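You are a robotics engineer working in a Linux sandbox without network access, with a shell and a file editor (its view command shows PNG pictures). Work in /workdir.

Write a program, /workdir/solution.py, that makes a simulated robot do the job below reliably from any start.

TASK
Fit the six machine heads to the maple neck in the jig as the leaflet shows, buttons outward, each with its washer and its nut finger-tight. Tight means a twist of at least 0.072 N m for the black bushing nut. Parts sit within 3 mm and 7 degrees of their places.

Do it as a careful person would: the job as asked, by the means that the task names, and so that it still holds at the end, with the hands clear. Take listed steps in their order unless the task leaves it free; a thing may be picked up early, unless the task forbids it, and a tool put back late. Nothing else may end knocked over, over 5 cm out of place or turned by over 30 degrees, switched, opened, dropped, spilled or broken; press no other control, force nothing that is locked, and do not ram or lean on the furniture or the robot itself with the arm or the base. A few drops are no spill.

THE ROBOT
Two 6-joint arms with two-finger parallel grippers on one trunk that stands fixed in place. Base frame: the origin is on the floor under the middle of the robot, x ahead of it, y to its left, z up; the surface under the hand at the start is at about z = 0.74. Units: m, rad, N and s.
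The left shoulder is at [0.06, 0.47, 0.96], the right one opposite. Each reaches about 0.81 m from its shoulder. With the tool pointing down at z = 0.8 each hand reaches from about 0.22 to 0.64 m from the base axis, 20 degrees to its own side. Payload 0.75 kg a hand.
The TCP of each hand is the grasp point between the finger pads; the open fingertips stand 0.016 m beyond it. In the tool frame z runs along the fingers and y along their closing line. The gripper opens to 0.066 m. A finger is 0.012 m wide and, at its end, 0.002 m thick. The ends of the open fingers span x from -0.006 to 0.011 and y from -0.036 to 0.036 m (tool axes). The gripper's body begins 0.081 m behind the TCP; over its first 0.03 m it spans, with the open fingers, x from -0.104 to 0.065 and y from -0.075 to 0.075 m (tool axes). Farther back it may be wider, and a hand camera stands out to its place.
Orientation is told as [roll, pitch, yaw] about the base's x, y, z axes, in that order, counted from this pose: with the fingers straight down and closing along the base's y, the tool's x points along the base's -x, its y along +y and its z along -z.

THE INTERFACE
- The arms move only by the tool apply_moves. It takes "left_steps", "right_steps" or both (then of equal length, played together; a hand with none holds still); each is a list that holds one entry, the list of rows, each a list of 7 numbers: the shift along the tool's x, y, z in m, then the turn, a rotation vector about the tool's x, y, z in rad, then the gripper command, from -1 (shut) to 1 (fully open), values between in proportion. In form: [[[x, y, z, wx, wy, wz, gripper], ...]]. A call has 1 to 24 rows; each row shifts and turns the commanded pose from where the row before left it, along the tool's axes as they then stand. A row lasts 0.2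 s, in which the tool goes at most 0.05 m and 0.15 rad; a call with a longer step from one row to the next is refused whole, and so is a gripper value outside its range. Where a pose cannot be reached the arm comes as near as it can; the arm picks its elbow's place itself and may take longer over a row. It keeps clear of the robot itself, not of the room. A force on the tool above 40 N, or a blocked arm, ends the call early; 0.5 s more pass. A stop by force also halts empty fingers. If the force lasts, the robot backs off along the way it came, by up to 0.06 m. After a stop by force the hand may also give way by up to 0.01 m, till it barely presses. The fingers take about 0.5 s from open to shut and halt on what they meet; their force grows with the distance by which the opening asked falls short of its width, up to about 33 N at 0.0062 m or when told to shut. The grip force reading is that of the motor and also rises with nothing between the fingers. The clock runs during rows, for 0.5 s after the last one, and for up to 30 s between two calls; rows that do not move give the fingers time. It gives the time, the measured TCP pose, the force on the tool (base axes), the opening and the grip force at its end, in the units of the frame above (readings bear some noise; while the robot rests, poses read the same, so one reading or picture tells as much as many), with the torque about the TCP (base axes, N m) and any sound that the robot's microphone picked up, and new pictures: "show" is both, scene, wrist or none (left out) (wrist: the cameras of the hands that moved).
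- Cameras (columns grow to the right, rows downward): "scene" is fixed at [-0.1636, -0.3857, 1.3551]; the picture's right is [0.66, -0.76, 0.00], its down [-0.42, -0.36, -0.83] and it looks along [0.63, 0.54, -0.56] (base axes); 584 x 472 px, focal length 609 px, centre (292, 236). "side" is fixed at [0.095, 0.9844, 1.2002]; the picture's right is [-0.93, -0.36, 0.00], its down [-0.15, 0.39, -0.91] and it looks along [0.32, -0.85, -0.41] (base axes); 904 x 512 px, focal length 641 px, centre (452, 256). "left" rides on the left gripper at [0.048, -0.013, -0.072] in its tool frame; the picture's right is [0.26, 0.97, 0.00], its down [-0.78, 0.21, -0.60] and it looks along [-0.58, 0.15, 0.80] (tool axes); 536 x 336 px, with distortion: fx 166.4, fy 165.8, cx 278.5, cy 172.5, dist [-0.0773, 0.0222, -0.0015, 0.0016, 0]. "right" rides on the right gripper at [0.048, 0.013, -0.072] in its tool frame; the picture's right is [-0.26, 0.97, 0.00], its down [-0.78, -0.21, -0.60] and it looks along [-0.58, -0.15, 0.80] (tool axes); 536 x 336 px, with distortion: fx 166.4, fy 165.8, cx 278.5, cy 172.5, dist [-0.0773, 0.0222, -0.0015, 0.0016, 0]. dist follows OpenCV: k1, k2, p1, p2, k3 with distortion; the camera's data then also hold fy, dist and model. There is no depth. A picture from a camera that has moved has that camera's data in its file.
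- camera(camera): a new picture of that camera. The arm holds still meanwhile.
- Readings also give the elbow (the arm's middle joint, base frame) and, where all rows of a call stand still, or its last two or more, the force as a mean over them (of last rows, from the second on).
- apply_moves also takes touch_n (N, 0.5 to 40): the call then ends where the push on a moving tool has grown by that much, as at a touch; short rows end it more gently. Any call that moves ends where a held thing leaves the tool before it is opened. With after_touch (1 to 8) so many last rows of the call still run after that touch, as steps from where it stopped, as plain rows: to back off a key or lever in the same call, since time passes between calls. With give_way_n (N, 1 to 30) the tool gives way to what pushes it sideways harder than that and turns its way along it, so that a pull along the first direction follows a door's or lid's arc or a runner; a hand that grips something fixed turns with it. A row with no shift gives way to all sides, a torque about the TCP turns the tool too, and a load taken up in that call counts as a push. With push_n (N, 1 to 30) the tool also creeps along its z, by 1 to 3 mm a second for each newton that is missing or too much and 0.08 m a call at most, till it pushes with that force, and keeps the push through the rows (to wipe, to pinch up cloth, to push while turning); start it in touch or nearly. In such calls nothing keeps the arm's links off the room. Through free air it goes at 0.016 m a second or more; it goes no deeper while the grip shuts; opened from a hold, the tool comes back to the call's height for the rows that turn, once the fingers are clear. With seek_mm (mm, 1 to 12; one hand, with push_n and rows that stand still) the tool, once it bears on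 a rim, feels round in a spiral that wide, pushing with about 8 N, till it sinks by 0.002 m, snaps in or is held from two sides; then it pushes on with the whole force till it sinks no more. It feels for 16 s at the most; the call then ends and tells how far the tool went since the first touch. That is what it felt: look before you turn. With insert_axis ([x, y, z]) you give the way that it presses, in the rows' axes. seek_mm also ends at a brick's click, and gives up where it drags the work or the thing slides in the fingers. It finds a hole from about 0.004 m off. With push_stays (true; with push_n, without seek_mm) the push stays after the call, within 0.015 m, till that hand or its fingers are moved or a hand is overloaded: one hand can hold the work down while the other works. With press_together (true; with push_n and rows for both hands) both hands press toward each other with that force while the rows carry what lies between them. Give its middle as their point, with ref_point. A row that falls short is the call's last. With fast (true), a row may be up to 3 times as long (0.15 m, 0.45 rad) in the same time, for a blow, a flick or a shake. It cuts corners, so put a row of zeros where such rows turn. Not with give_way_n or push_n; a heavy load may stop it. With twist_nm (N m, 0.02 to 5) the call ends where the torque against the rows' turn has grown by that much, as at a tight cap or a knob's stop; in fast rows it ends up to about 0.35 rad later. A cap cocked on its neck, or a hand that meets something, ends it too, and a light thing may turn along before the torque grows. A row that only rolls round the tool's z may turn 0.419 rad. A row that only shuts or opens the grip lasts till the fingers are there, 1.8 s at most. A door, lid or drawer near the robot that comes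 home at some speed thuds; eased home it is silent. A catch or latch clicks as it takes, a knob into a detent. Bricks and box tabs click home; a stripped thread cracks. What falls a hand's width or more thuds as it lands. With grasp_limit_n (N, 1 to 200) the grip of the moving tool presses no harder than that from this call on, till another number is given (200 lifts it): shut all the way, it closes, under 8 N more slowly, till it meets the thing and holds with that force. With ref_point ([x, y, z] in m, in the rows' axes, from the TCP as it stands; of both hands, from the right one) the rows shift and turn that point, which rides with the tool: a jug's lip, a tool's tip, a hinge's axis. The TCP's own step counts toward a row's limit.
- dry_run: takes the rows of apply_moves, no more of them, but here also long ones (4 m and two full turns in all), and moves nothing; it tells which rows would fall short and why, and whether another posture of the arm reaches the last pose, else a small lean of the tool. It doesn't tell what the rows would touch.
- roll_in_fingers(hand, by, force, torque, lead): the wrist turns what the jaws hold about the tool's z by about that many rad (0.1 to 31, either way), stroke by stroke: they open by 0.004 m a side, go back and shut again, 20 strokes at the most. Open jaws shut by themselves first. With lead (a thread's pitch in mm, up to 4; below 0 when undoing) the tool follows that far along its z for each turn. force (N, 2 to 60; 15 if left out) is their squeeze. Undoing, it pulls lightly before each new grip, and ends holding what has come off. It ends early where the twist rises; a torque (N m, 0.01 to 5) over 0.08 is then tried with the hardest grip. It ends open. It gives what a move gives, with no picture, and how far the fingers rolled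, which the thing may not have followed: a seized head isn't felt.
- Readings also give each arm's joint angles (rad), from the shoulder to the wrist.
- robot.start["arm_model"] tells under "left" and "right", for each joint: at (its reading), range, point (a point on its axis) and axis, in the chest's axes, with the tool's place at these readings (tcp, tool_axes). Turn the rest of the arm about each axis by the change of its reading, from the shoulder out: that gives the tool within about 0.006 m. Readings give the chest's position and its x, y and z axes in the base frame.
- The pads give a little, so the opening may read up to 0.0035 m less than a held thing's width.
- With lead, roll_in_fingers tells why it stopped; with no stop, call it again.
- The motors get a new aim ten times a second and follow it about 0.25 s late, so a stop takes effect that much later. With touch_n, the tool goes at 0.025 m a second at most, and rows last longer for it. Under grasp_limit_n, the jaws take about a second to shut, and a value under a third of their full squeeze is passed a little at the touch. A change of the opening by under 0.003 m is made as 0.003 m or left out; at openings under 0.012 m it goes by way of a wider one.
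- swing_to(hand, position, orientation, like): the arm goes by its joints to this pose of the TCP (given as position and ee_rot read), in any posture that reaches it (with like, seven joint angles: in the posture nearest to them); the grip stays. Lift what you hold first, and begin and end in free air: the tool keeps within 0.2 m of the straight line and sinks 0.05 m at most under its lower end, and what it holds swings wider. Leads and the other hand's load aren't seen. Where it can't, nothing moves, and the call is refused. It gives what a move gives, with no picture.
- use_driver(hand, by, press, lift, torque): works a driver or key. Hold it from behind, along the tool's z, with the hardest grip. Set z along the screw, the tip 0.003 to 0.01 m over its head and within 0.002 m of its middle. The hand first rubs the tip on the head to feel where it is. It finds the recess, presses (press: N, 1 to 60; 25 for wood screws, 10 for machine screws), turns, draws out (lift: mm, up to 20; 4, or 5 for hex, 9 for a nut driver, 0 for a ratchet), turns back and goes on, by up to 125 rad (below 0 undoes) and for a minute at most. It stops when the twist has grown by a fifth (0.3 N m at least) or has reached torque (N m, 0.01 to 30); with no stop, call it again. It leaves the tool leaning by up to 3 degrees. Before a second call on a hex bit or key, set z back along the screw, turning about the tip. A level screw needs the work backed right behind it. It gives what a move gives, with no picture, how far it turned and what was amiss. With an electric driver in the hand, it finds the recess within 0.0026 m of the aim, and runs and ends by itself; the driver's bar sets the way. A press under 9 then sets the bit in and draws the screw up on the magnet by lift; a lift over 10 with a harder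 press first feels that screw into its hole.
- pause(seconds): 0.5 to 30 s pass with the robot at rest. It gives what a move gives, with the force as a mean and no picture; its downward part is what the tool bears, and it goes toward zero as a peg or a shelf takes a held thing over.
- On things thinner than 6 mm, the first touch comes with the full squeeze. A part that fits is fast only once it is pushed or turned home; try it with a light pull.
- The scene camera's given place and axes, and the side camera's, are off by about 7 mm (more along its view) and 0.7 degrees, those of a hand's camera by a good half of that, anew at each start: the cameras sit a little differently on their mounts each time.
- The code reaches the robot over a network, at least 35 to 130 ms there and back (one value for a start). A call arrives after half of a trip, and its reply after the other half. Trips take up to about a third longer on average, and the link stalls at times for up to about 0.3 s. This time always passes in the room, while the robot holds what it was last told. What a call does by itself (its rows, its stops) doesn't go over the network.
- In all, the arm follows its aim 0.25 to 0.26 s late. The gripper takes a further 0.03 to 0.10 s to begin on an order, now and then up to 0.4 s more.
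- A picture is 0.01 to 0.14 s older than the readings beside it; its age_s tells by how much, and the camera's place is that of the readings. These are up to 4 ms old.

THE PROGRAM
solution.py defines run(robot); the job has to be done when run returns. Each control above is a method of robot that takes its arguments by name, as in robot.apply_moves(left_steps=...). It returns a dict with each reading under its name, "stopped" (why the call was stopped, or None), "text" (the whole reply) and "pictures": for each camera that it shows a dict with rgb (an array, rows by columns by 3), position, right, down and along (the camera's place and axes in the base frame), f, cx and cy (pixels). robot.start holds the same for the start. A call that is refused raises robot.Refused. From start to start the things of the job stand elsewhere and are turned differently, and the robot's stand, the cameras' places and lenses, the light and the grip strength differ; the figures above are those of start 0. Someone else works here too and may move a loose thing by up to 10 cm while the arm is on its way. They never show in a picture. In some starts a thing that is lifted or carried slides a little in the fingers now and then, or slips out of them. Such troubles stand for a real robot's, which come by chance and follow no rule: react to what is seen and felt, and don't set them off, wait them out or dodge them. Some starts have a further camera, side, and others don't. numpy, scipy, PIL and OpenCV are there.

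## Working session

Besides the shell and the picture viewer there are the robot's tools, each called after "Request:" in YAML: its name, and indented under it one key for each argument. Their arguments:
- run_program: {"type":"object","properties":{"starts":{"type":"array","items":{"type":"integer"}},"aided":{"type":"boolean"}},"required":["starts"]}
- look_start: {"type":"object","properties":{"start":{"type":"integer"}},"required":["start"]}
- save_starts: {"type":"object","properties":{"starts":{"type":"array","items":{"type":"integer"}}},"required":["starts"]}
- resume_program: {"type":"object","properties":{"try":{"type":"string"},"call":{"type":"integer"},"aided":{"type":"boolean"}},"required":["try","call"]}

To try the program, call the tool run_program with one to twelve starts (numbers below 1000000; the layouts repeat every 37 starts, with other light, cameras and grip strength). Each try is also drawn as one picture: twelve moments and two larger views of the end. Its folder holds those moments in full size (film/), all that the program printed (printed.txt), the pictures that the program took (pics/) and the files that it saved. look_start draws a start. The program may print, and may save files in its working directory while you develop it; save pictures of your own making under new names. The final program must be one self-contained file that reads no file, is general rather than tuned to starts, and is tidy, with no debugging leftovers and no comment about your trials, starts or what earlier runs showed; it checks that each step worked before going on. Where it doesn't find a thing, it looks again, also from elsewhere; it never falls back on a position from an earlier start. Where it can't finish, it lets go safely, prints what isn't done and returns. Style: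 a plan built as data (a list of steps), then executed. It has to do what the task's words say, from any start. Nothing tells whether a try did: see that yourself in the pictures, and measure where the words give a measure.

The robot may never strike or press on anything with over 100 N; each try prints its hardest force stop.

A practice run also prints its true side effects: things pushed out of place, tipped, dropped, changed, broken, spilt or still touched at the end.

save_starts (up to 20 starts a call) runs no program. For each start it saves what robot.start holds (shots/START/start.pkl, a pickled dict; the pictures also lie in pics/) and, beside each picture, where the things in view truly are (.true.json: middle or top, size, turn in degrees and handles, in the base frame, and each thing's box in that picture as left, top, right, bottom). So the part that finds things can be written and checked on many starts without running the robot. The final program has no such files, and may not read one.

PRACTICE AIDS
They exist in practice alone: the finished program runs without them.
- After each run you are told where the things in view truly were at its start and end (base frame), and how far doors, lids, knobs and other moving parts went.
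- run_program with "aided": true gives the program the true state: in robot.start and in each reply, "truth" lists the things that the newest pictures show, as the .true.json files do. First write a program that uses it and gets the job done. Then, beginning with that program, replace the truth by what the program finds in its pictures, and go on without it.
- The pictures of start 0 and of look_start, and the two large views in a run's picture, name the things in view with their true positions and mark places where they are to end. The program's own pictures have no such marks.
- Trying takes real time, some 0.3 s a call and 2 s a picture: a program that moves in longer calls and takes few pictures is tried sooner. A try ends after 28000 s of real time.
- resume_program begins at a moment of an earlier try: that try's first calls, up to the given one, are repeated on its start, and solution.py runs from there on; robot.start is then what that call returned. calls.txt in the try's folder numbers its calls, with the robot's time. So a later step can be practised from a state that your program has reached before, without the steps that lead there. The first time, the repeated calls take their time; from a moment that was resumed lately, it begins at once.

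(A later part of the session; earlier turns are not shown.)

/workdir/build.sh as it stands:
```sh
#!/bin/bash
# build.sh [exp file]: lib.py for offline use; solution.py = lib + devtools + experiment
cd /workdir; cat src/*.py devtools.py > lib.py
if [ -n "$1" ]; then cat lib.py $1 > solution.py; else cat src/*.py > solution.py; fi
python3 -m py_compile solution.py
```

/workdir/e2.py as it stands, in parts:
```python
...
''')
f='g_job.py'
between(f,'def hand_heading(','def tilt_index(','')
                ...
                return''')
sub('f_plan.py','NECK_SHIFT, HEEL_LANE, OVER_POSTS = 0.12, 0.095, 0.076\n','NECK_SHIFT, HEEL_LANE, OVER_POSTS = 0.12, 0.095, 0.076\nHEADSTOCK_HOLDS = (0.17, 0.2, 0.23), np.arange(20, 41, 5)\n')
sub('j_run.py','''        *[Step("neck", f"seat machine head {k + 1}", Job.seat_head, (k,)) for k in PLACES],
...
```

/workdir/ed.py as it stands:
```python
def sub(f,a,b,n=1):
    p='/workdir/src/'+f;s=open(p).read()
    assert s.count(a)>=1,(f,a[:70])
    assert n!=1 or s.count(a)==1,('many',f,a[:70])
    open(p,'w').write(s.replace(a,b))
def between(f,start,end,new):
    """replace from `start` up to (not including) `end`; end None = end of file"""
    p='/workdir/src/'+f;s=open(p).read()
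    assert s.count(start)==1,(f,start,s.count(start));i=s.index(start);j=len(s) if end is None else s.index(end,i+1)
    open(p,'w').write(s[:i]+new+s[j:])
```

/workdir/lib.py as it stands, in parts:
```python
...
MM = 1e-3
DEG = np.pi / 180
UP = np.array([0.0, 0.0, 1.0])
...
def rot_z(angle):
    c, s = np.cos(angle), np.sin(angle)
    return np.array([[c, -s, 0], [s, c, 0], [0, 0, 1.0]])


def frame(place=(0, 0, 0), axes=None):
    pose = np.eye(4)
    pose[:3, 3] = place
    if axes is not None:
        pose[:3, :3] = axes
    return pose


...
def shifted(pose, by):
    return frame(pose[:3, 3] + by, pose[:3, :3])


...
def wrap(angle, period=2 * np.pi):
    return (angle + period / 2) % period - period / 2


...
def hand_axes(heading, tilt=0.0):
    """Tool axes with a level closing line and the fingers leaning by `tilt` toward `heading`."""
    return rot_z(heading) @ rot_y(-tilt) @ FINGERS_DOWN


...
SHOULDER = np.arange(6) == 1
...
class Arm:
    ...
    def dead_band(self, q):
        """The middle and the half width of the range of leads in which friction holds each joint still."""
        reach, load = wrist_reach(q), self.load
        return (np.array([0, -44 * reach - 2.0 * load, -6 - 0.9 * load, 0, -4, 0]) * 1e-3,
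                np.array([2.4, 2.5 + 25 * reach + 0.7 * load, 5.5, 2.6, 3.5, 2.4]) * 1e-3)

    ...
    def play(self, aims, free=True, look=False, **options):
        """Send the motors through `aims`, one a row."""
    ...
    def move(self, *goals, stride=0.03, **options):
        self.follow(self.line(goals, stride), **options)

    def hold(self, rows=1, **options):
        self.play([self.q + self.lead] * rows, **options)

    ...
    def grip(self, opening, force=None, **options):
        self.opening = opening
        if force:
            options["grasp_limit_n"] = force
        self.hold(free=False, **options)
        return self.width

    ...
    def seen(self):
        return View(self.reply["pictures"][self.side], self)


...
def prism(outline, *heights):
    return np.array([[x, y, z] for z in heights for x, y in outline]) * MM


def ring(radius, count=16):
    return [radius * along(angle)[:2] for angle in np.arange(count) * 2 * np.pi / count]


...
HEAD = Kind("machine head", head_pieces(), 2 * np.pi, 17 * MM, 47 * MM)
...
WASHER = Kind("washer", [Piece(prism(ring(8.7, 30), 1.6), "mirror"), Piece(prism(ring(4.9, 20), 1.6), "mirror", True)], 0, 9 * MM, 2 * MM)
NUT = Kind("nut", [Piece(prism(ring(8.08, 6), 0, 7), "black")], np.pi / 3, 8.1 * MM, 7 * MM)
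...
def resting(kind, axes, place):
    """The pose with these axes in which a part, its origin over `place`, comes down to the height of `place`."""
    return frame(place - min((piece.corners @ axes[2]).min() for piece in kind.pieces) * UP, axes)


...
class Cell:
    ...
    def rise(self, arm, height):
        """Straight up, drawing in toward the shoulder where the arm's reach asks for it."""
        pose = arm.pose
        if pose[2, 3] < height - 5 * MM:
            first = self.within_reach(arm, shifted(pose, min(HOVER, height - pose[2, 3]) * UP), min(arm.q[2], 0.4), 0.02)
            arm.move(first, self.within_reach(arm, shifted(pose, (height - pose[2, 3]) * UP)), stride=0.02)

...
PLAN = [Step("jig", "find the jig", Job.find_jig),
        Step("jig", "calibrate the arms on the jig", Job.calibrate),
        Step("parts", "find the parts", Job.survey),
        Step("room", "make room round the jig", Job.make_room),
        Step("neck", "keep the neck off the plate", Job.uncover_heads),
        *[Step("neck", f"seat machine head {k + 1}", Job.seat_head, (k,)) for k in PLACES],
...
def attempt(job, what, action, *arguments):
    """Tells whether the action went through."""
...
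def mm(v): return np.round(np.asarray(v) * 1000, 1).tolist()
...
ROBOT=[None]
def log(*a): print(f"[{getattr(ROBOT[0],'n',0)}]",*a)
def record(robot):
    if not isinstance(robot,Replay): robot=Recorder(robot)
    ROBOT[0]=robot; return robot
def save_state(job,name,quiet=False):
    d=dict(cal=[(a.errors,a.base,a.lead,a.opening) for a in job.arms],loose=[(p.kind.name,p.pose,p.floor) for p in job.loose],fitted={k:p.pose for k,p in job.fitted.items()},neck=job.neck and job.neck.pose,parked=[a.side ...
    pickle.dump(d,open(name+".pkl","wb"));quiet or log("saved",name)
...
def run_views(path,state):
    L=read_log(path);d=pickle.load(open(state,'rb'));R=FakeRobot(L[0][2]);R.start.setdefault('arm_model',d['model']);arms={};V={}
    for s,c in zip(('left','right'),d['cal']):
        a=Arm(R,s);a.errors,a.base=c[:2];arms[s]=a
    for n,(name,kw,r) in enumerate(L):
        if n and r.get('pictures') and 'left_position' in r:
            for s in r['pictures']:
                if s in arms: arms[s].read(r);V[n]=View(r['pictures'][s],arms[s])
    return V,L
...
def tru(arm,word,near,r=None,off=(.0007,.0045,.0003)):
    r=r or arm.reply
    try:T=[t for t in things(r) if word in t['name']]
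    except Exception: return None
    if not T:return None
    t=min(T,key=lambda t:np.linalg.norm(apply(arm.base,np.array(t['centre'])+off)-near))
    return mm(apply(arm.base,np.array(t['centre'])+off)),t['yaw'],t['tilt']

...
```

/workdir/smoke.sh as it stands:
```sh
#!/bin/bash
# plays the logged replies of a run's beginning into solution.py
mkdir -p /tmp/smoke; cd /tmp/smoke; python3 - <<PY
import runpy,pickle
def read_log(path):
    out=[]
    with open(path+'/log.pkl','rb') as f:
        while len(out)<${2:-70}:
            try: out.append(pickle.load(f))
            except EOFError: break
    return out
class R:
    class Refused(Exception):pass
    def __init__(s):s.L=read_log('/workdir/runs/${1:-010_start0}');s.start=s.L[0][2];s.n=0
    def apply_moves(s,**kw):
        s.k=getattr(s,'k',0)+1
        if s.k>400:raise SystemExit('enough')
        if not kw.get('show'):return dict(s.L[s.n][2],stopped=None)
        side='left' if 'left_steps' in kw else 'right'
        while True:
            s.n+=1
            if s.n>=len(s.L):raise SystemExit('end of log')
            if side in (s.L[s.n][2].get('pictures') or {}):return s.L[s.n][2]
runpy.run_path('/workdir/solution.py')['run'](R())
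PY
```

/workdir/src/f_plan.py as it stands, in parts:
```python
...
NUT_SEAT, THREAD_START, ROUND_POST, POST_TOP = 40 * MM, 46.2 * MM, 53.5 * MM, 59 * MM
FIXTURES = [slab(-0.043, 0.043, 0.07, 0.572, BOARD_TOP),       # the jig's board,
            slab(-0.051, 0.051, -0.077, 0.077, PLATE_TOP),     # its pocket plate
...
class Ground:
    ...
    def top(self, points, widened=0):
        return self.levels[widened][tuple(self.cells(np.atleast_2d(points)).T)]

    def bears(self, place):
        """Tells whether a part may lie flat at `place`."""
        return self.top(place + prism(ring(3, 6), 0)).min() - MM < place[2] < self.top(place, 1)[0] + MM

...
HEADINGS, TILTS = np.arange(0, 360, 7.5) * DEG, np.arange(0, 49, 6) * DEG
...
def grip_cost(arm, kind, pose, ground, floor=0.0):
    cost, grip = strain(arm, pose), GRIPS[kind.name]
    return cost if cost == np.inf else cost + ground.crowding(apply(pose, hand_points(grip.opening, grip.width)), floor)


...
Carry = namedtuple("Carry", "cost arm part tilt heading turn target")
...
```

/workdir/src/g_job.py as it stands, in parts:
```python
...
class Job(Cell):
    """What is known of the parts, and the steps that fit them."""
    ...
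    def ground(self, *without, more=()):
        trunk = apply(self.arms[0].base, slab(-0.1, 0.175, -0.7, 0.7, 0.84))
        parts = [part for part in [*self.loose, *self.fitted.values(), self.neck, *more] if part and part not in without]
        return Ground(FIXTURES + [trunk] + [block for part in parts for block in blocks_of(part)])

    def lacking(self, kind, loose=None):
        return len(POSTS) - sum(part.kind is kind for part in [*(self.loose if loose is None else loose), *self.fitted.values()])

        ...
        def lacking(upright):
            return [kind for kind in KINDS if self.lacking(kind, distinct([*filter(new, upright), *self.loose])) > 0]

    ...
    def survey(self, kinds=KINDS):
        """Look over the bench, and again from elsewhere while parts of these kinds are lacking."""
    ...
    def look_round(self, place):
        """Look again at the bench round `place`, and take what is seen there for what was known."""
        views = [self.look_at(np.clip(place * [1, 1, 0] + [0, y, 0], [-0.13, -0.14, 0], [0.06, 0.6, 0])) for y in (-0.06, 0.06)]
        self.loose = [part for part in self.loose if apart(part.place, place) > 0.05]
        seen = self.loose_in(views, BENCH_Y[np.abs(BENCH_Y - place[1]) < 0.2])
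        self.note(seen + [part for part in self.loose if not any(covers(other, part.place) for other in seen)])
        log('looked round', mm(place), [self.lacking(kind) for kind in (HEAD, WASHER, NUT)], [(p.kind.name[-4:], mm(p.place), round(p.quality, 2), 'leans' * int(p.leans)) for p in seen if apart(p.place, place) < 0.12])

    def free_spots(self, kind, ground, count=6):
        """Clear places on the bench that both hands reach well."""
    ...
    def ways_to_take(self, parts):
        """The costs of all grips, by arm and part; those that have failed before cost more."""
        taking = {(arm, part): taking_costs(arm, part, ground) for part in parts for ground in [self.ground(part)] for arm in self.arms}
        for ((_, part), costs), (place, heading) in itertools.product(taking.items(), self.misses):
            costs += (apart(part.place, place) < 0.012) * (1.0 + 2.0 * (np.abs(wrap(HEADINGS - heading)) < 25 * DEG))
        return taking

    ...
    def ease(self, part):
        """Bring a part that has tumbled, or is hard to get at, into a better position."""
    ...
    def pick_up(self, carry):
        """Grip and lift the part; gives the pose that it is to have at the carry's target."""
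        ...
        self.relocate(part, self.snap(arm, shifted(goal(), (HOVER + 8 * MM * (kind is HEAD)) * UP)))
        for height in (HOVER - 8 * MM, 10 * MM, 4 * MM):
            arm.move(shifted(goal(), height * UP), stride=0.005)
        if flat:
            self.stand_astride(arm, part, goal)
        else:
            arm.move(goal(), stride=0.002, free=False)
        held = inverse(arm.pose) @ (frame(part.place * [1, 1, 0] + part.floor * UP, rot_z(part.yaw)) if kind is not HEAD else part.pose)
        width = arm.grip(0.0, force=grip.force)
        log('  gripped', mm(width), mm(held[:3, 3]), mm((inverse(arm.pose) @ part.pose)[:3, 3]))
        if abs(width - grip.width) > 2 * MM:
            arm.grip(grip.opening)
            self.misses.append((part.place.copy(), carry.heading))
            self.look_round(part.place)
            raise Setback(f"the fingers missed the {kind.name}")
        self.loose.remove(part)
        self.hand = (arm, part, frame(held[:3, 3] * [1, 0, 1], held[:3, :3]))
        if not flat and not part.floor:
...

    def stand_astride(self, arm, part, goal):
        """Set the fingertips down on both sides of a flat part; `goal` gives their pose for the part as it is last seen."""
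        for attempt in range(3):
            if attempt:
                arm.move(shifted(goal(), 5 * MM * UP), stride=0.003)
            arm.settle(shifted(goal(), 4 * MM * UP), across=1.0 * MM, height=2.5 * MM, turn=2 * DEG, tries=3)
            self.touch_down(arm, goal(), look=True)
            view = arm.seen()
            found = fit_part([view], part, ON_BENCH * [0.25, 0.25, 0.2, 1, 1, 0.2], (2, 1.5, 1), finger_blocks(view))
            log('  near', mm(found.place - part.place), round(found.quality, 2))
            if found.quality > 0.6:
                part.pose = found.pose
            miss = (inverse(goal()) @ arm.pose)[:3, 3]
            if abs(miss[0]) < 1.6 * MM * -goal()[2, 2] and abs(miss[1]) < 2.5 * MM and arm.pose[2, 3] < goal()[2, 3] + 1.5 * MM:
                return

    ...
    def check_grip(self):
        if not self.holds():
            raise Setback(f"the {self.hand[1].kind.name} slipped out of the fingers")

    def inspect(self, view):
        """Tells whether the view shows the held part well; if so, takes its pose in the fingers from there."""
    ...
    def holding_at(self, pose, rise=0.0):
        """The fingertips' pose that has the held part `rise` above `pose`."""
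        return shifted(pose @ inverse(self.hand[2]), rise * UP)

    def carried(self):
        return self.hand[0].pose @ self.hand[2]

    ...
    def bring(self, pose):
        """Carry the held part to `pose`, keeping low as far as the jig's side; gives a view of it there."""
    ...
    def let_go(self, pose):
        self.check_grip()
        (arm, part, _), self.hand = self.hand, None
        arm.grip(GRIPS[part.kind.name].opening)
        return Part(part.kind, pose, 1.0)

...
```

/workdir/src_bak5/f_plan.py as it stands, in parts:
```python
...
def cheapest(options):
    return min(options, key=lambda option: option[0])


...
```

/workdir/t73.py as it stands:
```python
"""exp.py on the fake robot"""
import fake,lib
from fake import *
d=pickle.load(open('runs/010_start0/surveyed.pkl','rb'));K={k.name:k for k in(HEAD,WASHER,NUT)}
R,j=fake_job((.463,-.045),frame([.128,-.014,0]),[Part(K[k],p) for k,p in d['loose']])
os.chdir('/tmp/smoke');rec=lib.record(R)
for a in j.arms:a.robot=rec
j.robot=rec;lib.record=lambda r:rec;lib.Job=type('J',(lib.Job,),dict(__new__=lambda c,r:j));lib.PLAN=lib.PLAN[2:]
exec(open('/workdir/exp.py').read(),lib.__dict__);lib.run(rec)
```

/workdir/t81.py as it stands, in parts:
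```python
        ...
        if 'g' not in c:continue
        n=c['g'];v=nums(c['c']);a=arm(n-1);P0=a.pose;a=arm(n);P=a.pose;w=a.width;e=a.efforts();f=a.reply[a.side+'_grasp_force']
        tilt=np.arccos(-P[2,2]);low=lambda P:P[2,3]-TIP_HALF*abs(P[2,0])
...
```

```bash
cd /workdir && cp exp.py exp028.py && cat > /tmp/e5.py <<'EOF'
from ed import *
sub('f_plan.py','''        return self.top(place + prism(ring(3, 6), 0)).min() - MM <''','''        return (place[:2] > BENCH_CORNER).all() and self.top(place + prism(ring(3, 6), 0)).min() - MM <''')
sub('f_plan.py','FIXTURES = [','BENCH_CORNER = (-0.218, -0.186)\nFIXTURES = [')
sub('g_job.py',"        width = arm.grip(0.0, force=grip.force)\n","        width = self.close_on(arm, grip)\n")
sub('g_job.py',"    def stand_astride(","    def close_on(self, arm, grip):\n        return arm.grip(0.0, force=grip.force)\n\n    def stand_astride(")
EOF
python3 /tmp/e5.py; cat > exp.py <<'EOF'
def flatten(job):
    for _ in range(4):
        L=[p for p in job.loose if p.leans]
        if not L:return
        log('EASE',L[0].kind.name,mm(L[0].place),round(np.degrees(np.arccos(L[0].pose[2,2]))),round(L[0].yaw/DEG),round(L[0].quality,2),tru(job.arms[0],L[0].kind.name,L[0].place,ROBOT[0].last))
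        job.ease(L[0])
def washer_trial(job,k,rng):
    W=[p for p in job.loose if p.kind is WASHER and not p.leans]
    if not W:job.survey([WASHER]);return
    part=W[(k//2+k)%len(W)];force,relax=[(5,0),(8,1),(12,0),(5,1),(8,0),(12,1)][(k+k//6)%6]
    want=rng.choice([0,2,4,5,6]);opts=[]
    for (arm,_),c in job.ways_to_take([part]).items():
        c=c+0.8*np.abs(np.arange(len(TILTS))-want)[:,None]*(part.floor==0)+rng.random(len(HEADINGS))*.4+1.0*(arm in job.parked);i,j=np.unravel_index(c.argmin(),c.shape);opts.append((c[i,j],arm,i,j))
    c,arm,i,j=cheapest(opts)
    if c==np.inf:return
    def close_on(arm,grip):
        if relax:
            d,f=arm.dead_band(arm.q);arm.play([arm.q+d+SHOULDER*f*.6]*2,free=False)
        w=arm.grip(0.0,force=force)
        if force<=8:arm.hold(3,free=False);w=arm.width
        return w
    job.close_on=close_on;out='miss';ws=[]
    try:
        job.pick_up(Carry(c,arm,part,TILTS[i],HEADINGS[j],0.,part.place));out='slip';ws.append(mm(arm.width));p0=arm.pose
        arm.move(shifted(p0,.02*UP),stride=.005,rest=4,look=True);ws.append(mm(arm.width));job.check_grip();job.inspect(arm.seen())
        out='late';arm.move(shifted(p0,2*MM*UP),stride=.005,free=False);ws.append(mm(arm.width));job.check_grip();out='ok'
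        place=job.carried()[:3,3]*[1,1,0]+part.floor*UP;q=job.let_go(frame(place));q.floor=part.floor;job.loose.append(q);job.misses=[]
    finally:
        del job.close_on;log('TRIAL',force,relax,i*6,mm(part.floor),out,ws,arm.side,round(arm.reply[arm.side+'_grasp_force'],1))
def tip_over(job,kind,rng,pick,put):
    P=[p for p in job.loose if p.kind is kind and not p.leans and not p.floor];opts=[]
    for (arm,p),c in job.ways_to_take(P).items():
        c=c[pick]+rng.random(len(HEADINGS))*1.5
        if kind is NUT:c=np.where(np.abs(wrap(HEADINGS-p.yaw,NUT.period))<4*DEG,c,np.inf)
        opts.append((c.min(),arm,p,c.argmin()))
    c,arm,p,j=cheapest(opts)
    if c==np.inf:return
    job.pick_up(Carry(c,arm,p,TILTS[pick],HEADINGS[j],0.,p.place));g=job.ground();axes=hand_axes(0.,put*DEG)@job.hand[2][:3,:3]
    poses=[resting(kind,rot_z(y)@axes,s) for s in job.free_spots(kind,g,3) for y in HEADINGS]
    pose=min(poses,key=lambda q:grip_cost(arm,kind,job.holding_at(q),g)+2*rng.random())
    job.bring(shifted(pose,.025*UP));arm.move(job.holding_at(pose,4*MM),stride=.004,free=False);job.hand=None;arm.grip(.045);job.rise(arm,.09)
    job.look_round(pose[:3,3]);log('TIPPED',kind.name,tru(arm,kind.name,pose[:3,3],ROBOT[0].last),job.lacking(kind))
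    if job.lacking(kind)>0:job.survey([kind])
def run(robot):
    robot=record(robot);job=Job(robot);began=time.time();rng=np.random.default_rng(int(abs(robot.start['left_position'][0])*1e4))
    def do(what,f,*a,tries=1):
        if time.time()-began>2500:return
        log('==',what,round(ROBOT[0].last['t']),'real',round(time.time()-began))
        for _ in range(tries):
            try:
                ok=attempt(job,what,f,*a)
                if not ok:any(attempt(job,'recover',Job.recover) for _ in range(2))
            except Exception:traceback.print_exc(file=sys.stdout);ok=False;attempt(job,'recover',Job.recover)
            if ok:break
        if 'trial' not in what:save_state(job,f'state{ROBOT[0].n}',quiet=True)
    for s in PLAN[:-len(PLAN)+[s.stage for s in PLAN].index('neck')]:do(s.what,s.action,tries=3)
    do('flatten',flatten,tries=2)
    do('rest heel',Job.rest_heel,tries=3)
    for k in range(24):
        do(f'trial {k}',washer_trial,k,rng)
        if k in(5,17):do('tip head',tip_over,HEAD,rng,1,-42) if k==5 else do('tip head',tip_over,HEAD,rng,7,-24)
        if k==11:do('tip nut',tip_over,NUT,rng,7,-33)
        if any(p.leans for p in job.loose):do('flatten',flatten,tries=3)
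    attempt(job,'clear',Job.stand_clear)
    print('cpu',round(time.process_time()));print(' '*2000+'.')
EOF
./build.sh exp.py && ./smoke.sh 2>&1 | tail -5 | cut -c1-200; python3 t73.py > /tmp/f.txt 2>&1; grep -v "^\[" /tmp/f.txt | head -30 | cut -c1-200; grep "TRIAL\|TIPPED\|EASE" /tmp/f.txt | cut -c1-150 | head -40; tail -4 /tmp/f.txt | cut -c1-150
```

```text
[38] hook 2.6 right 75 24 [62.5, 4.3, 4.0] [10.0, -17.3, 0.0]
[49]    swoop 5 [6.5, -137.7, 104.8] [ -15.7 -268. ]
[57]   touch [6.5, -137.7, 109.8] [ 0.2 -0.5  0.7]
[60]   dragged [-3.5, -120.4, 109.8] [ 0.2 -0.5  0.7]
end of log
cpu 10
                                                                                                                                                                                                        
[55] TRIAL 5 0 0 0.0 ok [16.2, 16.2, 16.2] left 0.0
[69] TRIAL 8 1 36 0.0 ok [16.2, 16.2, 16.2] left 0.0
[80] TRIAL 12 0 6 0.0 ok [16.2, 16.2, 16.2] left 0.0
[100] TRIAL 5 1 0 0.0 ok [16.2, 16.2, 16.2] left 0.0
[118] TRIAL 8 0 24 0.0 ok [16.2, 16.2, 16.2] left 0.0
[133] TRIAL 12 1 18 0.0 ok [16.2, 16.2, 16.2] right 0.1
[156] TIPPED machine head None 1
[180] TRIAL 8 1 6 0.0 ok [16.2, 16.2, 16.2] right 0.1
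[192] TRIAL 12 0 24 0.0 ok [16.2, 16.2, 16.2] right 0.1
[207] TRIAL 5 1 12 0.0 ok [16.2, 16.2, 16.2] left 0.0
[219] TRIAL 8 0 30 0.0 ok [16.2, 16.2, 16.2] left 0.0
[233] TRIAL 12 1 0 0.0 ok [16.2, 16.2, 16.2] right 0.1
[247] TRIAL 5 0 0 0.0 ok [16.2, 16.2, 16.2] left 0.0
[268] TIPPED nut None 1
[291] TRIAL 12 0 24 0.0 ok [16.2, 16.2, 16.2] left 0.0
[304] TRIAL 5 1 30 0.0 ok [16.2, 16.2, 16.2] left 0.0
[316] TRIAL 8 0 6 0.0 ok [16.2, 16.2, 16.2] left 0.0
[335] TRIAL 12 1 0 0.0 ok [16.2, 16.2, 16.2] left 0.0
[353] TRIAL 5 0 30 0.0 ok [16.2, 16.2, 16.2] left 0.0
[369] TRIAL 8 1 18 0.0 ok [16.2, 16.2, 16.2] right 0.1
[392] TIPPED machine head None 1
[422] TRIAL 5 1 12 0.0 ok [16.2, 16.2, 16.2] right 0.1
[435] TRIAL 8 0 12 0.0 ok [16.2, 16.2, 16.2] right 0.1
[450] TRIAL 12 1 12 0.0 ok [16.2, 16.2, 16.2] left 0.0
[462] TRIAL 5 0 30 0.0 ok [16.2, 16.2, 16.2] left 0.0
[477] TRIAL 8 1 18 0.0 ok [16.2, 16.2, 16.2] left 0.0
[490] TRIAL 12 0 30 0.0 ok [16.2, 16.2, 16.2] left 0.0
[488]   in hand [0.0, 0.0, 0.0] [-0. -0.  0.] 1.0 16.2 [-132.0, 148.0, 16.0] None
[490] TRIAL 12 0 30 0.0 ok [16.2, 16.2, 16.2] left 0.0
cpu 10
                                                                                                                                                      
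```

Request:
run_program:
  starts: [5,6,7,8,13,14,15,16,18,19,20,25]
  aided: true

```text
start 5: the program ran to its end; ended at 1895 s after 630 calls; force stops 0; side effects: none; picture: runs/029_start5/film.png
truly, at the start (base frame, m): maple guitar neck middle [0.636, 0.128, 0.753], turned -91.0 degrees; black machine head middle [0.41, 0.318, 0.763], turned -18.0 degrees; steel washer middle [0.404, 0.084, 0.741], turned 99.0 degrees; black machine head middle [0.403, 0.145, 0.763], turned 114.0 degrees; steel washer middle [0.382, 0.024, 0.741], turned 94.0 degrees; black machine head middle [0.409, 0.508, 0.763], turned -12.0 degrees; steel washer middle [0.318, 0.019, 0.741], turned 84.0 degrees; black machine head middle [0.421, 0.028, 0.763], turned -11.0 degrees; steel washer middle [0.333, -0.025, 0.741], turned 85.0 degrees; black machine head middle [0.334, 0.137, 0.763], turned 177.0 degrees; steel washer middle [0.389, -0.114, 0.741], turned 116.0 degrees; black machine head middle [0.566, 0.057, 0.763], turned 180.0 degrees; steel washer middle [0.398, -0.158, 0.741], turned 88.0 degrees; black bushing nut middle [0.333, 0.356, 0.743], turned 99.0 degrees; black bushing nut middle [0.396, 0.253, 0.743], turned -112.0 degrees; black bushing nut middle [0.44, 0.25, 0.743], turned 148.0 degrees
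truly, at the end (base frame, m): maple guitar neck middle [0.558, 0.262, 0.771], turned -76.0 degrees; black machine head middle [0.41, 0.318, 0.763], turned -18.0 degrees; steel washer middle [0.404, 0.09, 0.741], turned 143.0 degrees; black machine head middle [0.388, -0.022, 0.748], turned 23.0 degrees; steel washer middle [0.381, 0.027, 0.741], turned 89.0 degrees; black machine head middle [0.409, 0.508, 0.763], turned -12.0 degrees; steel washer middle [0.325, 0.049, 0.741], turned 63.0 degrees; black machine head middle [0.421, 0.028, 0.763], turned -11.0 degrees; steel washer middle [0.331, -0.024, 0.741], turned 68.0 degrees; black machine head middle [0.372, 0.147, 0.763], turned 152.0 degrees; steel washer middle [0.393, -0.114, 0.741], turned 105.0 degrees; black machine head middle [0.562, 0.078, 0.763], turned -179.0 degrees; steel washer middle [0.397, -0.157, 0.741], turned 66.0 degrees; black bushing nut middle [0.333, 0.356, 0.743], turned 99.0 degrees; black bushing nut middle [0.396, 0.253, 0.743], turned -112.0 degrees; black bushing nut middle [0.44, 0.25, 0.743], turned 148.0 degrees
d 0.9 [5.4, -0.3, 0.3] [5.6, -0.8, 0.2]
[627] looked round [-195.9, 141.4, -0.0] [2, 0, 0] [('head', [-93.5, 107.1, 0.9], np.float64(0.99), ''), ('nut', [-143.1, 42.5, 0.1], np.float64(1.0), ''), ('sher', [-186.9, 143.4, 0.6], np.float64(1.0), ''), ('sher', [-180.6, 70.7, 1.1], np.float64(1.0), ''), ('sher', [-107.8, 183.8, -0.4], np.float64(1.0), ''), ('sher', [-130.9, 122.4, -0.6], np.float64(1.0), '')]
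[627] TRIAL 8 1 36 0.0 miss [] right 0.0
trial 22: the fingers missed the washer
cpu 541
                                                                                                                                                                                                                                                                                                                                                                                                                                                                                                                                                                                                                                                                                                                                                                                                                                                                                                                                                                                                                                                                                                                                                                                                                                                                                                                                                                                                                                                                                                                                                                                                                                                                                                                                                                                                                                                                                                                                                                                                                                                                                .

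start 6: the program ran to its end; ended at 1417 s after 569 calls; force stops 1, the hardest at 40 N; side effects: none; picture: runs/029_start6/film.png
truly, at the start (base frame, m): maple guitar neck middle [0.651, 0.089, 0.753], turned -90.0 degrees; black machine head middle [0.414, 0.42, 0.763], turned -113.0 degrees; steel washer middle [0.345, 0.089, 0.746], turned 88.0 degrees; black machine head middle [0.412, 0.303, 0.763], turned -8.0 degrees; steel washer middle [0.406, 0.06, 0.741], turned 73.0 degrees; black machine head middle [0.363, 0.37, 0.763], turned 89.0 degrees; steel washer middle [0.332, -0.024, 0.741], turned 96.0 degrees; black machine head middle [0.397, 0.496, 0.763], turned 18.0 degrees; steel washer middle [0.423, 0.024, 0.741], turned 85.0 degrees; black machine head middle [0.43, 0.222, 0.763], turned 27.0 degrees; steel washer middle [0.332, -0.06, 0.741], turned 82.0 degrees; black machine head middle [0.415, -0.111, 0.763], turned -47.0 degrees; steel washer middle [0.391, -0.177, 0.741], turned 118.0 degrees; black bushing nut middle [0.369, 0.271, 0.743], turned -52.0 degrees; black bushing nut middle [0.441, 0.059, 0.743], turned 171.0 degrees; black bushing nut middle [0.352, 0.158, 0.743], turned -96.0 degrees
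truly, at the end (base frame, m): maple guitar neck middle [0.555, 0.26, 0.77], turned -77.0 degrees; black machine head middle [0.414, 0.42, 0.763], turned -113.0 degrees; steel washer middle [0.329, 0.11, 0.741], turned 104.0 degrees; black machine head middle [0.412, 0.303, 0.763], turned -8.0 degrees; steel washer middle [0.41, 0.062, 0.741], turned 91.0 degrees; black machine head middle [0.363, 0.37, 0.763], turned 89.0 degrees; steel washer middle [0.317, 0.055, 0.741], turned 89.0 degrees; black machine head middle [0.36, 0.027, 0.765], turned 97.0 degrees; steel washer middle [0.421, 0.027, 0.741], turned 90.0 degrees; black machine head middle [0.43, 0.222, 0.763], turned 27.0 degrees; steel washer middle [0.329, -0.068, 0.741], turned 73.0 degrees; black machine head middle [0.379, -0.11, 0.75], turned -127.0 degrees; steel washer middle [0.396, -0.171, 0.741], turned 126.0 degrees; black bushing nut middle [0.369, 0.271, 0.743], turned -52.0 degrees; black bushing nut middle [0.441, 0.059, 0.743], turned 171.0 degrees; black bushing nut middle [0.397, 0.077, 0.743], turned -37.0 degrees
.96
[554]   touch [1.4, 1.1, -0.2] [ 0.4 -5.2 -3.5]
[555]   touch [1.3, 0.9, -0.2] [ 0.1 -5.  -0.9]
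[555]   near [-0.4, 0.3, -0.0] 0.97
[559]   touch [0.8, -0.1, -0.2] [-0.6 -4.9 -2.9]
[560]   touch [0.8, -0.1, -0.2] [-0.2 -4.9 -2.7]
[560]   near [0.1, -0.2, -0.0] 0.97
[561]   gripped 15.8 [4.2, 0.0, 0.0] [3.9, -1.6, 0.4]
[562]   in hand [0.7, 0.1, -0.0] [ 0.  2. -0.] 0.94 15.8 [-180.9, 25.9, 19.6] ([-180.2, 32.8, 19.5], 73.0, 0)
[564] TRIAL 12 0 18 0.0 ok [15.8, 15.8, 15.8] right 0.1
cpu 212
                                                                                                                                                                                                                                                                                                                                                                                                                                                                                                                                                                                                                                                                                                                                                                                                                                                                                                                                                                                                                                                                                                                                                                                                                                                                                                                                                                                                                                                                                                                                                                                                                                                                                                                                                                                                                                                                                                                                                                                                                                                                                .
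
start 7: the program ran to its end; ended at 1846 s after 644 calls; force stops 0; side effects: none; picture: runs/029_start7/film.png
truly, at the start (base frame, m): maple guitar neck middle [0.734, 0.256, 0.753], turned -89.0 degrees; black machine head middle [0.565, 0.598, 0.763], turned -127.0 degrees; steel washer middle [0.531, 0.184, 0.741], turned 79.0 degrees; black machine head middle [0.486, 0.253, 0.763], turned -166.0 degrees; steel washer middle [0.49, 0.006, 0.741], turned 89.0 degrees; black machine head middle [0.506, 0.347, 0.763], turned -26.0 degrees; steel washer middle [0.486, 0.118, 0.741], turned 111.0 degrees; black machine head middle [0.423, 0.254, 0.763], turned -79.0 degrees; steel washer middle [0.488, -0.068, 0.741], turned 95.0 degrees; black machine head middle [0.441, 0.425, 0.763], turned 102.0 degrees; steel washer middle [0.43, -0.046, 0.741], turned 88.0 degrees; black machine head middle [0.5, 0.457, 0.763], turned -8.0 degrees; steel washer middle [0.49, -0.186, 0.741], turned 60.0 degrees; black bushing nut middle [0.516, -0.028, 0.743], turned 179.0 degrees; black bushing nut middle [0.452, 0.184, 0.743], turned -155.0 degrees; black bushing nut middle [0.531, 0.121, 0.743], turned -150.0 degrees
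truly, at the end (base frame, m): maple guitar neck middle [0.656, 0.311, 0.77], turned -76.0 degrees; black machine head middle [0.565, 0.598, 0.763], turned -127.0 degrees; steel washer middle [0.533, 0.19, 0.741], turned 60.0 degrees; black machine head middle [0.486, 0.253, 0.763], turned -166.0 degrees; steel washer middle [0.498, -0.005, 0.741], turned 118.0 degrees; black machine head middle [0.481, 0.055, 0.763], turned 16.0 degrees; steel washer middle [0.484, 0.127, 0.741], turned 105.0 degrees; black machine head middle [0.423, 0.254, 0.763], turned -79.0 degrees; steel washer middle [0.49, -0.071, 0.741], turned 92.0 degrees; black machine head middle [0.441, 0.425, 0.763], turned 102.0 degrees; steel washer middle [0.426, -0.05, 0.741], turned 68.0 degrees; black machine head middle [0.5, 0.457, 0.763], turned -8.0 degrees; steel washer middle [0.491, -0.188, 0.741], turned 67.0 degrees; black bushing nut middle [0.478, -0.027, 0.743], turned 29.0 degrees; black bushing nut middle [0.452, 0.184, 0.743], turned -155.0 degrees; black bushing nut middle [0.531, 0.121, 0.743], turned -150.0 degrees
ry washer 2.3 left 36 278 0 [-116.3, 39.4, 0.0] [-116.3, 39.4, 0.0]
[628]   hover [0.4, 1.3, 0.0] 0.73 0.65 ([-117.1, 43.8, 0.7], 112.0, 0)
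[634]   touch [1.0, 0.2, 0.5] [ 0.1 -4.4 -2.9]
[635]   touch [1.0, 0.2, 0.5] [ 0.1 -4.4 -2.6]
[635]   near [-0.6, 0.8, 0.0] 0.5
[636]   gripped 15.8 [5.2, -1.0, 0.4] [4.5, -2.8, 0.9]
[637]   in hand [2.1, -0.2, -0.0] [-0. -1.  0.] 0.48 15.8 [-115.3, 41.3, 17.0] ([-116.1, 44.8, 17.7], 118.0, 1)
[639] TRIAL 12 0 36 0.0 ok [15.8, 15.8, 15.8] left 0.1
cpu 556
                                                                                                                                                                                                                                                                                                                                                                                                                                                                                                                                                                                                                                                                                                                                                                                                                                                                                                                                                                                                                                                                                                                                                                                                                                                                                                                                                                                                                                                                                                                                                                                                                                                                                                                                                                                                                                                                                                                                                                                                                                                                                .

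start 8: the program ran to its end; ended at 1414 s after 524 calls; force stops 0; side effects: none; picture: runs/029_start8/film.png
truly, at the start (base frame, m): maple guitar neck middle [0.589, 0.118, 0.753], turned -88.0 degrees; black machine head middle [0.387, 0.552, 0.763], turned -59.0 degrees; steel washer middle [0.281, 0.212, 0.741], turned 113.0 degrees; black machine head middle [0.328, 0.46, 0.763], turned -74.0 degrees; steel washer middle [0.337, 0.034, 0.741], turned 81.0 degrees; black machine head middle [0.308, 0.577, 0.763], turned -159.0 degrees; steel washer middle [0.284, 0.024, 0.741], turned 98.0 degrees; black machine head middle [0.351, 0.294, 0.763], turned -137.0 degrees; steel washer middle [0.361, -0.052, 0.741], turned 77.0 degrees; black machine head middle [0.37, 0.227, 0.763], turned 78.0 degrees; steel washer middle [0.387, -0.141, 0.741], turned 114.0 degrees; black machine head middle [0.362, 0.095, 0.763], turned 166.0 degrees; steel washer middle [0.33, -0.188, 0.741], turned 98.0 degrees; black bushing nut middle [0.287, 0.366, 0.743], turned -59.0 degrees; black bushing nut middle [0.374, 0.017, 0.743], turned 134.0 degrees; black bushing nut middle [0.348, -0.111, 0.743], turned 111.0 degrees
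truly, at the end (base frame, m): maple guitar neck middle [0.509, 0.309, 0.77], turned -76.0 degrees; black machine head middle [0.387, 0.552, 0.763], turned -59.0 degrees; steel washer middle [0.254, 0.207, 0.741], turned 151.0 degrees; black machine head middle [0.328, 0.46, 0.763], turned -74.0 degrees; steel washer middle [0.351, 0.04, 0.741], turned 77.0 degrees; black machine head middle [0.308, 0.577, 0.763], turned -159.0 degrees; steel washer middle [0.28, 0.03, 0.741], turned 113.0 degrees; black machine head middle [0.351, 0.294, 0.763], turned -137.0 degrees; steel washer middle [0.363, -0.052, 0.741], turned 77.0 degrees; black machine head middle [0.351, -0.077, 0.747], turned 76.0 degrees; steel washer middle [0.387, -0.136, 0.741], turned 119.0 degrees; black machine head middle [0.362, 0.095, 0.763], turned 166.0 degrees; steel washer middle [0.327, -0.186, 0.741], turned 114.0 degrees; black bushing nut middle [0.287, 0.366, 0.743], turned -59.0 degrees; black bushing nut middle [0.38, 0.011, 0.743], turned 136.0 degrees; black bushing nut middle [0.348, -0.111, 0.743], turned 111.0 degrees
  gripped 12.7 [4.2, 0.6, 0.5] [2.6, -1.2, 1.6]
[521] looked round [-112.6, 88.6, -0.0] [1, 0, 0] [('head', [-95.9, 155.3, 0.7], np.float64(1.0), ''), ('nut', [-82.1, 56.4, 0.1], np.float64(1.0), ''), ('nut', [-119.0, 15.7, 0.0], np.float64(1.0), ''), ('sher', [-182.5, 74.8, 0.4], np.float64(1.0), ''), ('sher', [-98.9, -6.5, -0.9], np.float64(1.0), ''), ('sher', [-111.0, 85.7, -0.5], np.float64(1.0), '')]
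[521] TRIAL 12 0 24 0.0 miss [] left 0.1
trial 23: the fingers missed the washer
cpu 267
                                                                                                                                                                                                                                                                                                                                                                                                                                                                                                                                                                                                                                                                                                                                                                                                                                                                                                                                                                                                                                                                                                                                                                                                                                                                                                                                                                                                                                                                                                                                                                                                                                                                                                                                                                                                                                                                                                                                                                                                                                                                                .

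start 13: the program ran to its end; ended at 1364 s after 568 calls; force stops 0; side effects: none; picture: runs/029_start13/film.png
truly, at the start (base frame, m): maple guitar neck middle [0.597, 0.258, 0.753], turned -88.0 degrees; black machine head middle [0.374, 0.563, 0.763], turned 88.0 degrees; steel washer middle [0.283, 0.139, 0.741], turned 90.0 degrees; black machine head middle [0.376, 0.45, 0.763], turned -53.0 degrees; steel washer middle [0.284, 0.097, 0.741], turned 94.0 degrees; black machine head middle [0.35, 0.371, 0.763], turned -145.0 degrees; steel washer middle [0.298, 0.046, 0.749], turned 86.0 degrees; black machine head middle [0.287, 0.196, 0.763], turned -106.0 degrees; steel washer middle [0.37, 0.019, 0.741], turned 101.0 degrees; black machine head middle [0.381, 0.214, 0.763], turned -21.0 degrees; steel washer middle [0.331, -0.081, 0.741], turned 91.0 degrees; black machine head middle [0.368, 0.083, 0.763], turned 71.0 degrees; steel washer middle [0.346, -0.193, 0.741], turned 60.0 degrees; black bushing nut middle [0.516, 0.122, 0.743], turned -111.0 degrees; black bushing nut middle [0.345, -0.024, 0.743], turned 66.0 degrees; black bushing nut middle [0.294, 0.243, 0.743], turned -14.0 degrees
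truly, at the end (base frame, m): maple guitar neck middle [0.511, 0.313, 0.77], turned -75.0 degrees; black machine head middle [0.374, 0.563, 0.763], turned 88.0 degrees; steel washer middle [0.282, 0.137, 0.741], turned 96.0 degrees; black machine head middle [0.376, 0.45, 0.763], turned -53.0 degrees; steel washer middle [0.285, 0.099, 0.741], turned 113.0 degrees; black machine head middle [0.35, 0.371, 0.763], turned -145.0 degrees; steel washer middle [0.299, 0.047, 0.749], turned 100.0 degrees; black machine head middle [0.287, 0.196, 0.763], turned -106.0 degrees; steel washer middle [0.369, 0.013, 0.741], turned 68.0 degrees; black machine head middle [0.316, 0.014, 0.765], turned 96.0 degrees; steel washer middle [0.334, -0.088, 0.741], turned 128.0 degrees; black machine head middle [0.341, -0.07, 0.75], turned -80.0 degrees; steel washer middle [0.341, -0.187, 0.741], turned 58.0 degrees; black bushing nut middle [0.516, 0.122, 0.743], turned -111.0 degrees; black bushing nut middle [0.345, -0.024, 0.743], turned 66.0 degrees; black bushing nut middle [0.294, 0.243, 0.743], turned -14.0 degrees
550] == trial 23 1332 real 1780
[550] carry washer 1.3 left 12 165 0 [-181.1, 182.0, 0.0] [-181.1, 182.0, 0.0]
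[552]   hover [-0.2, 0.1, -0.0] 0.99 1.0 ([-178.7, 186.0, 1.0], 105.0, 0)
[558]   touch [-0.9, 0.2, 0.1] [-0.3 -3.3 -1.5]
[558]   near [-0.1, -0.0, -0.0] 1.0
[559]   gripped 15.7 [4.8, 0.0, 0.1] [4.9, -0.8, 0.1]
[560]   in hand [-1.4, 0.2, 0.0] [ 0. -1. -0.] 0.82 15.7 [-181.1, 181.8, 19.3] ([-178.7, 185.0, 20.0], 96.0, 3)
[562] TRIAL 12 0 12 0.0 ok [15.7, 15.7, 15.7] left 0.0
cpu 205
                                                                                                                                                                                                                                                                                                                                                                                                                                                                                                                                                                                                                                                                                                                                                                                                                                                                                                                                                                                                                                                                                                                                                                                                                                                                                                                                                                                                                                                                                                                                                                                                                                                                                                                                                                                                                                                                                                                                                                                                                                                                                .

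start 14: the program ran to its end; ended at 1374 s after 557 calls; force stops 0; side effects: none; picture: runs/029_start14/film.png
truly, at the start (base frame, m): maple guitar neck middle [0.588, 0.143, 0.753], turned -89.0 degrees; black machine head middle [0.329, 0.31, 0.763], turned -174.0 degrees; steel washer middle [0.354, -0.049, 0.741], turned 67.0 degrees; black machine head middle [0.387, 0.278, 0.763], turned 153.0 degrees; steel washer middle [0.344, 0.069, 0.741], turned 77.0 degrees; black machine head middle [0.351, 0.421, 0.763], turned 104.0 degrees; steel washer middle [0.345, -0.096, 0.741], turned 88.0 degrees; black machine head middle [0.368, 0.507, 0.763], turned 47.0 degrees; steel washer middle [0.267, -0.079, 0.741], turned 88.0 degrees; black machine head middle [0.318, 0.228, 0.763], turned -93.0 degrees; steel washer middle [0.346, -0.197, 0.741], turned 82.0 degrees; black machine head middle [0.396, 0.191, 0.763], turned -148.0 degrees; steel washer middle [0.289, -0.213, 0.741], turned 66.0 degrees; black bushing nut middle [0.347, 0.184, 0.743], turned -97.0 degrees; black bushing nut middle [0.341, 0.105, 0.743], turned 161.0 degrees; black bushing nut middle [0.341, -0.131, 0.743], turned 99.0 degrees
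truly, at the end (base frame, m): 
 TRIAL 8 1 24 0.0 ok [15.7, 15.7, 15.7] right 0.0
[539] == trial 23 1346 real 1881
[539] carry washer 2.1 right 18 188 0 [-177.2, -120.0, 0.0] [-177.2, -120.0, 0.0]
[541]   hover [-0.3, 0.4, 0.0] 0.97 1.0 None
[548]   touch [-0.7, -0.1, 0.5] [-0.6 -2.9 -1.3]
[548]   near [0.4, -0.0, 0.0] 0.89
[549]   gripped 15.8 [6.1, 0.0, 0.1] [6.4, -1.1, 0.0]
[550]   in hand [-0.9, -0.0, -0.0] [-0.  1.  0.] 0.9 15.8 [-177.9, -121.7, 19.2] None
[552] TRIAL 12 0 18 0.0 ok [15.8, 15.8, 15.8] right 0.1
cpu 231
                                                                                                                                                                                                                                                                                                                                                                                                                                                                                                                                                                                                                                                                                                                                                                                                                                                                                                                                                                                                                                                                                                                                                                                                                                                                                                                                                                                                                                                                                                                                                                                                                                                                                                                                                                                                                                                                                                                                          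                                                                                                                                      .

start 15: the program ran to its end; ended at 1744 s after 649 calls; force stops 0; side effects: none; picture: runs/029_start15/film.png
truly, at the start (base frame, m): maple guitar neck middle [0.551, 0.174, 0.753], turned -90.0 degrees; black machine head middle [0.377, 0.539, 0.763], turned -55.0 degrees; steel washer middle [0.257, 0.137, 0.741], turned 54.0 degrees; black machine head middle [0.295, 0.505, 0.763], turned 142.0 degrees; steel washer middle [0.342, 0.027, 0.741], turned 72.0 degrees; black machine head middle [0.341, 0.386, 0.763], turned -163.0 degrees; steel washer middle [0.321, -0.112, 0.741], turned 56.0 degrees; black machine head middle [0.266, 0.386, 0.763], turned 2.0 degrees; steel washer middle [0.319, -0.049, 0.741], turned 113.0 degrees; black machine head middle [0.286, 0.227, 0.763], turned 89.0 degrees; steel washer middle [0.34, -0.178, 0.741], turned 108.0 degrees; black machine head middle [0.316, 0.103, 0.763], turned -96.0 degrees; steel washer middle [0.288, -0.222, 0.741], turned 84.0 degrees; black bushing nut middle [0.265, 0.27, 0.743], turned 161.0 degrees; black bushing nut middle [0.281, -0.015, 0.743], turned 0.0 degrees; black bushing nut middle [0.326, -0.223, 0.743], turned -98.0 degrees
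truly, at the end (base frame, m): maple guitar neck middle [0.461, 0.261, 0.77], turned -75.0 degrees; black machine head middle [0.374, 0.536, 0.763], turned -59.0 degrees; steel washer middle [0.258, 0.137, 0.741], turned 38.0 degrees; black machine head middle [0.295, 0.505, 0.763], turned 142.0 degrees; steel washer middle [0.339, 0.029, 0.741], turned 61.0 degrees; black machine head middle [0.341, 0.386, 0.763], turned -163.0 degrees; steel washer middle [0.32, -0.115, 0.741], turned 52.0 degrees; black machine head middle [0.266, 0.386, 0.763], turned 2.0 degrees; steel washer middle [0.32, -0.042, 0.741], turned 94.0 degrees; black machine head middle [0.296, -0.08, 0.75], turned 151.0 degrees; steel washer middle [0.34, -0.178, 0.741], turned 108.0 degrees; black machine head middle [0.305, -0.015, 0.75], turned -46.0 degrees; steel washer middle [0.285, -0.225, 0.741], turned 114.0 degrees; black bushing nut middle [0.265, 0.27, 0.743], turned 161.0 degrees; black bushing nut middle [0.284, -0.02, 0.743], turned -5.0 degrees; black bushing nut middle [0.315, 0.021, 0.743], turned 80.0 degrees
, 0.0] 0.25
[637]   touch [0.9, -0.2, 5.5] [-0.7 -2.1 -2.3]
[637]   near [0.1, 0.2, -0.0] 0.29
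[638]   gripped 0.0 [8.7, -0.6, 4.0] [7.2, 2.9, 4.5]
[645] looked round [-89.3, 41.6, -0.1] [3, 0, 1] [('sher', [-91.7, -19.7, -1.0], np.float64(1.0), ''), ('sher', [-73.0, 124.0, -1.0], np.float64(1.0), ''), ('sher', [-92.2, 53.3, -0.8], np.float64(1.0), ''), ('nut', [-96.7, 116.4, 0.0], np.float64(0.84), '')]
[645] TRIAL 12 0 36 0.0 miss [] right 0.1
trial 23: the fingers missed the washer
cpu 437
                                                                                                                                                                                                                                                                                                                                                                                                                                                                                                                                                                                                                                                                                                                                                                                                                                                                                                                                                                                                                                                                                                                                                                                                                                                                                                                                                                                                                                                                                                                                                                                                                                                                                                                                                                                                                                                                                                                                                                                                                                                                             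   .

start 16: the program ran to its end; ended at 1708 s after 637 calls; force stops 1, the hardest at 52 N; side effects: none; picture: runs/029_start16/film.png
truly, at the start (base frame, m): maple guitar neck middle [0.592, 0.256, 0.753], turned -89.0 degrees; black machine head middle [0.322, 0.546, 0.763], turned 11.0 degrees; steel washer middle [0.322, 0.265, 0.741], turned 91.0 degrees; black machine head middle [0.381, 0.319, 0.763], turned 177.0 degrees; steel washer middle [0.341, 0.132, 0.741], turned 52.0 degrees; black machine head middle [0.283, 0.222, 0.763], turned 79.0 degrees; steel washer middle [0.381, 0.132, 0.741], turned 106.0 degrees; black machine head middle [0.387, 0.448, 0.763], turned -171.0 degrees; steel washer middle [0.266, 0.066, 0.741], turned 90.0 degrees; black machine head middle [0.376, -0.02, 0.763], turned 150.0 degrees; steel washer middle [0.281, 0.029, 0.741], turned 95.0 degrees; black machine head middle [0.341, 0.059, 0.763], turned 20.0 degrees; steel washer middle [0.339, -0.141, 0.741], turned 63.0 degrees; black bushing nut middle [0.326, 0.299, 0.743], turned 96.0 degrees; black bushing nut middle [0.337, 0.429, 0.743], turned -171.0 degrees; black bushing nut middle [0.393, 0.26, 0.743], turned 172.0 degrees
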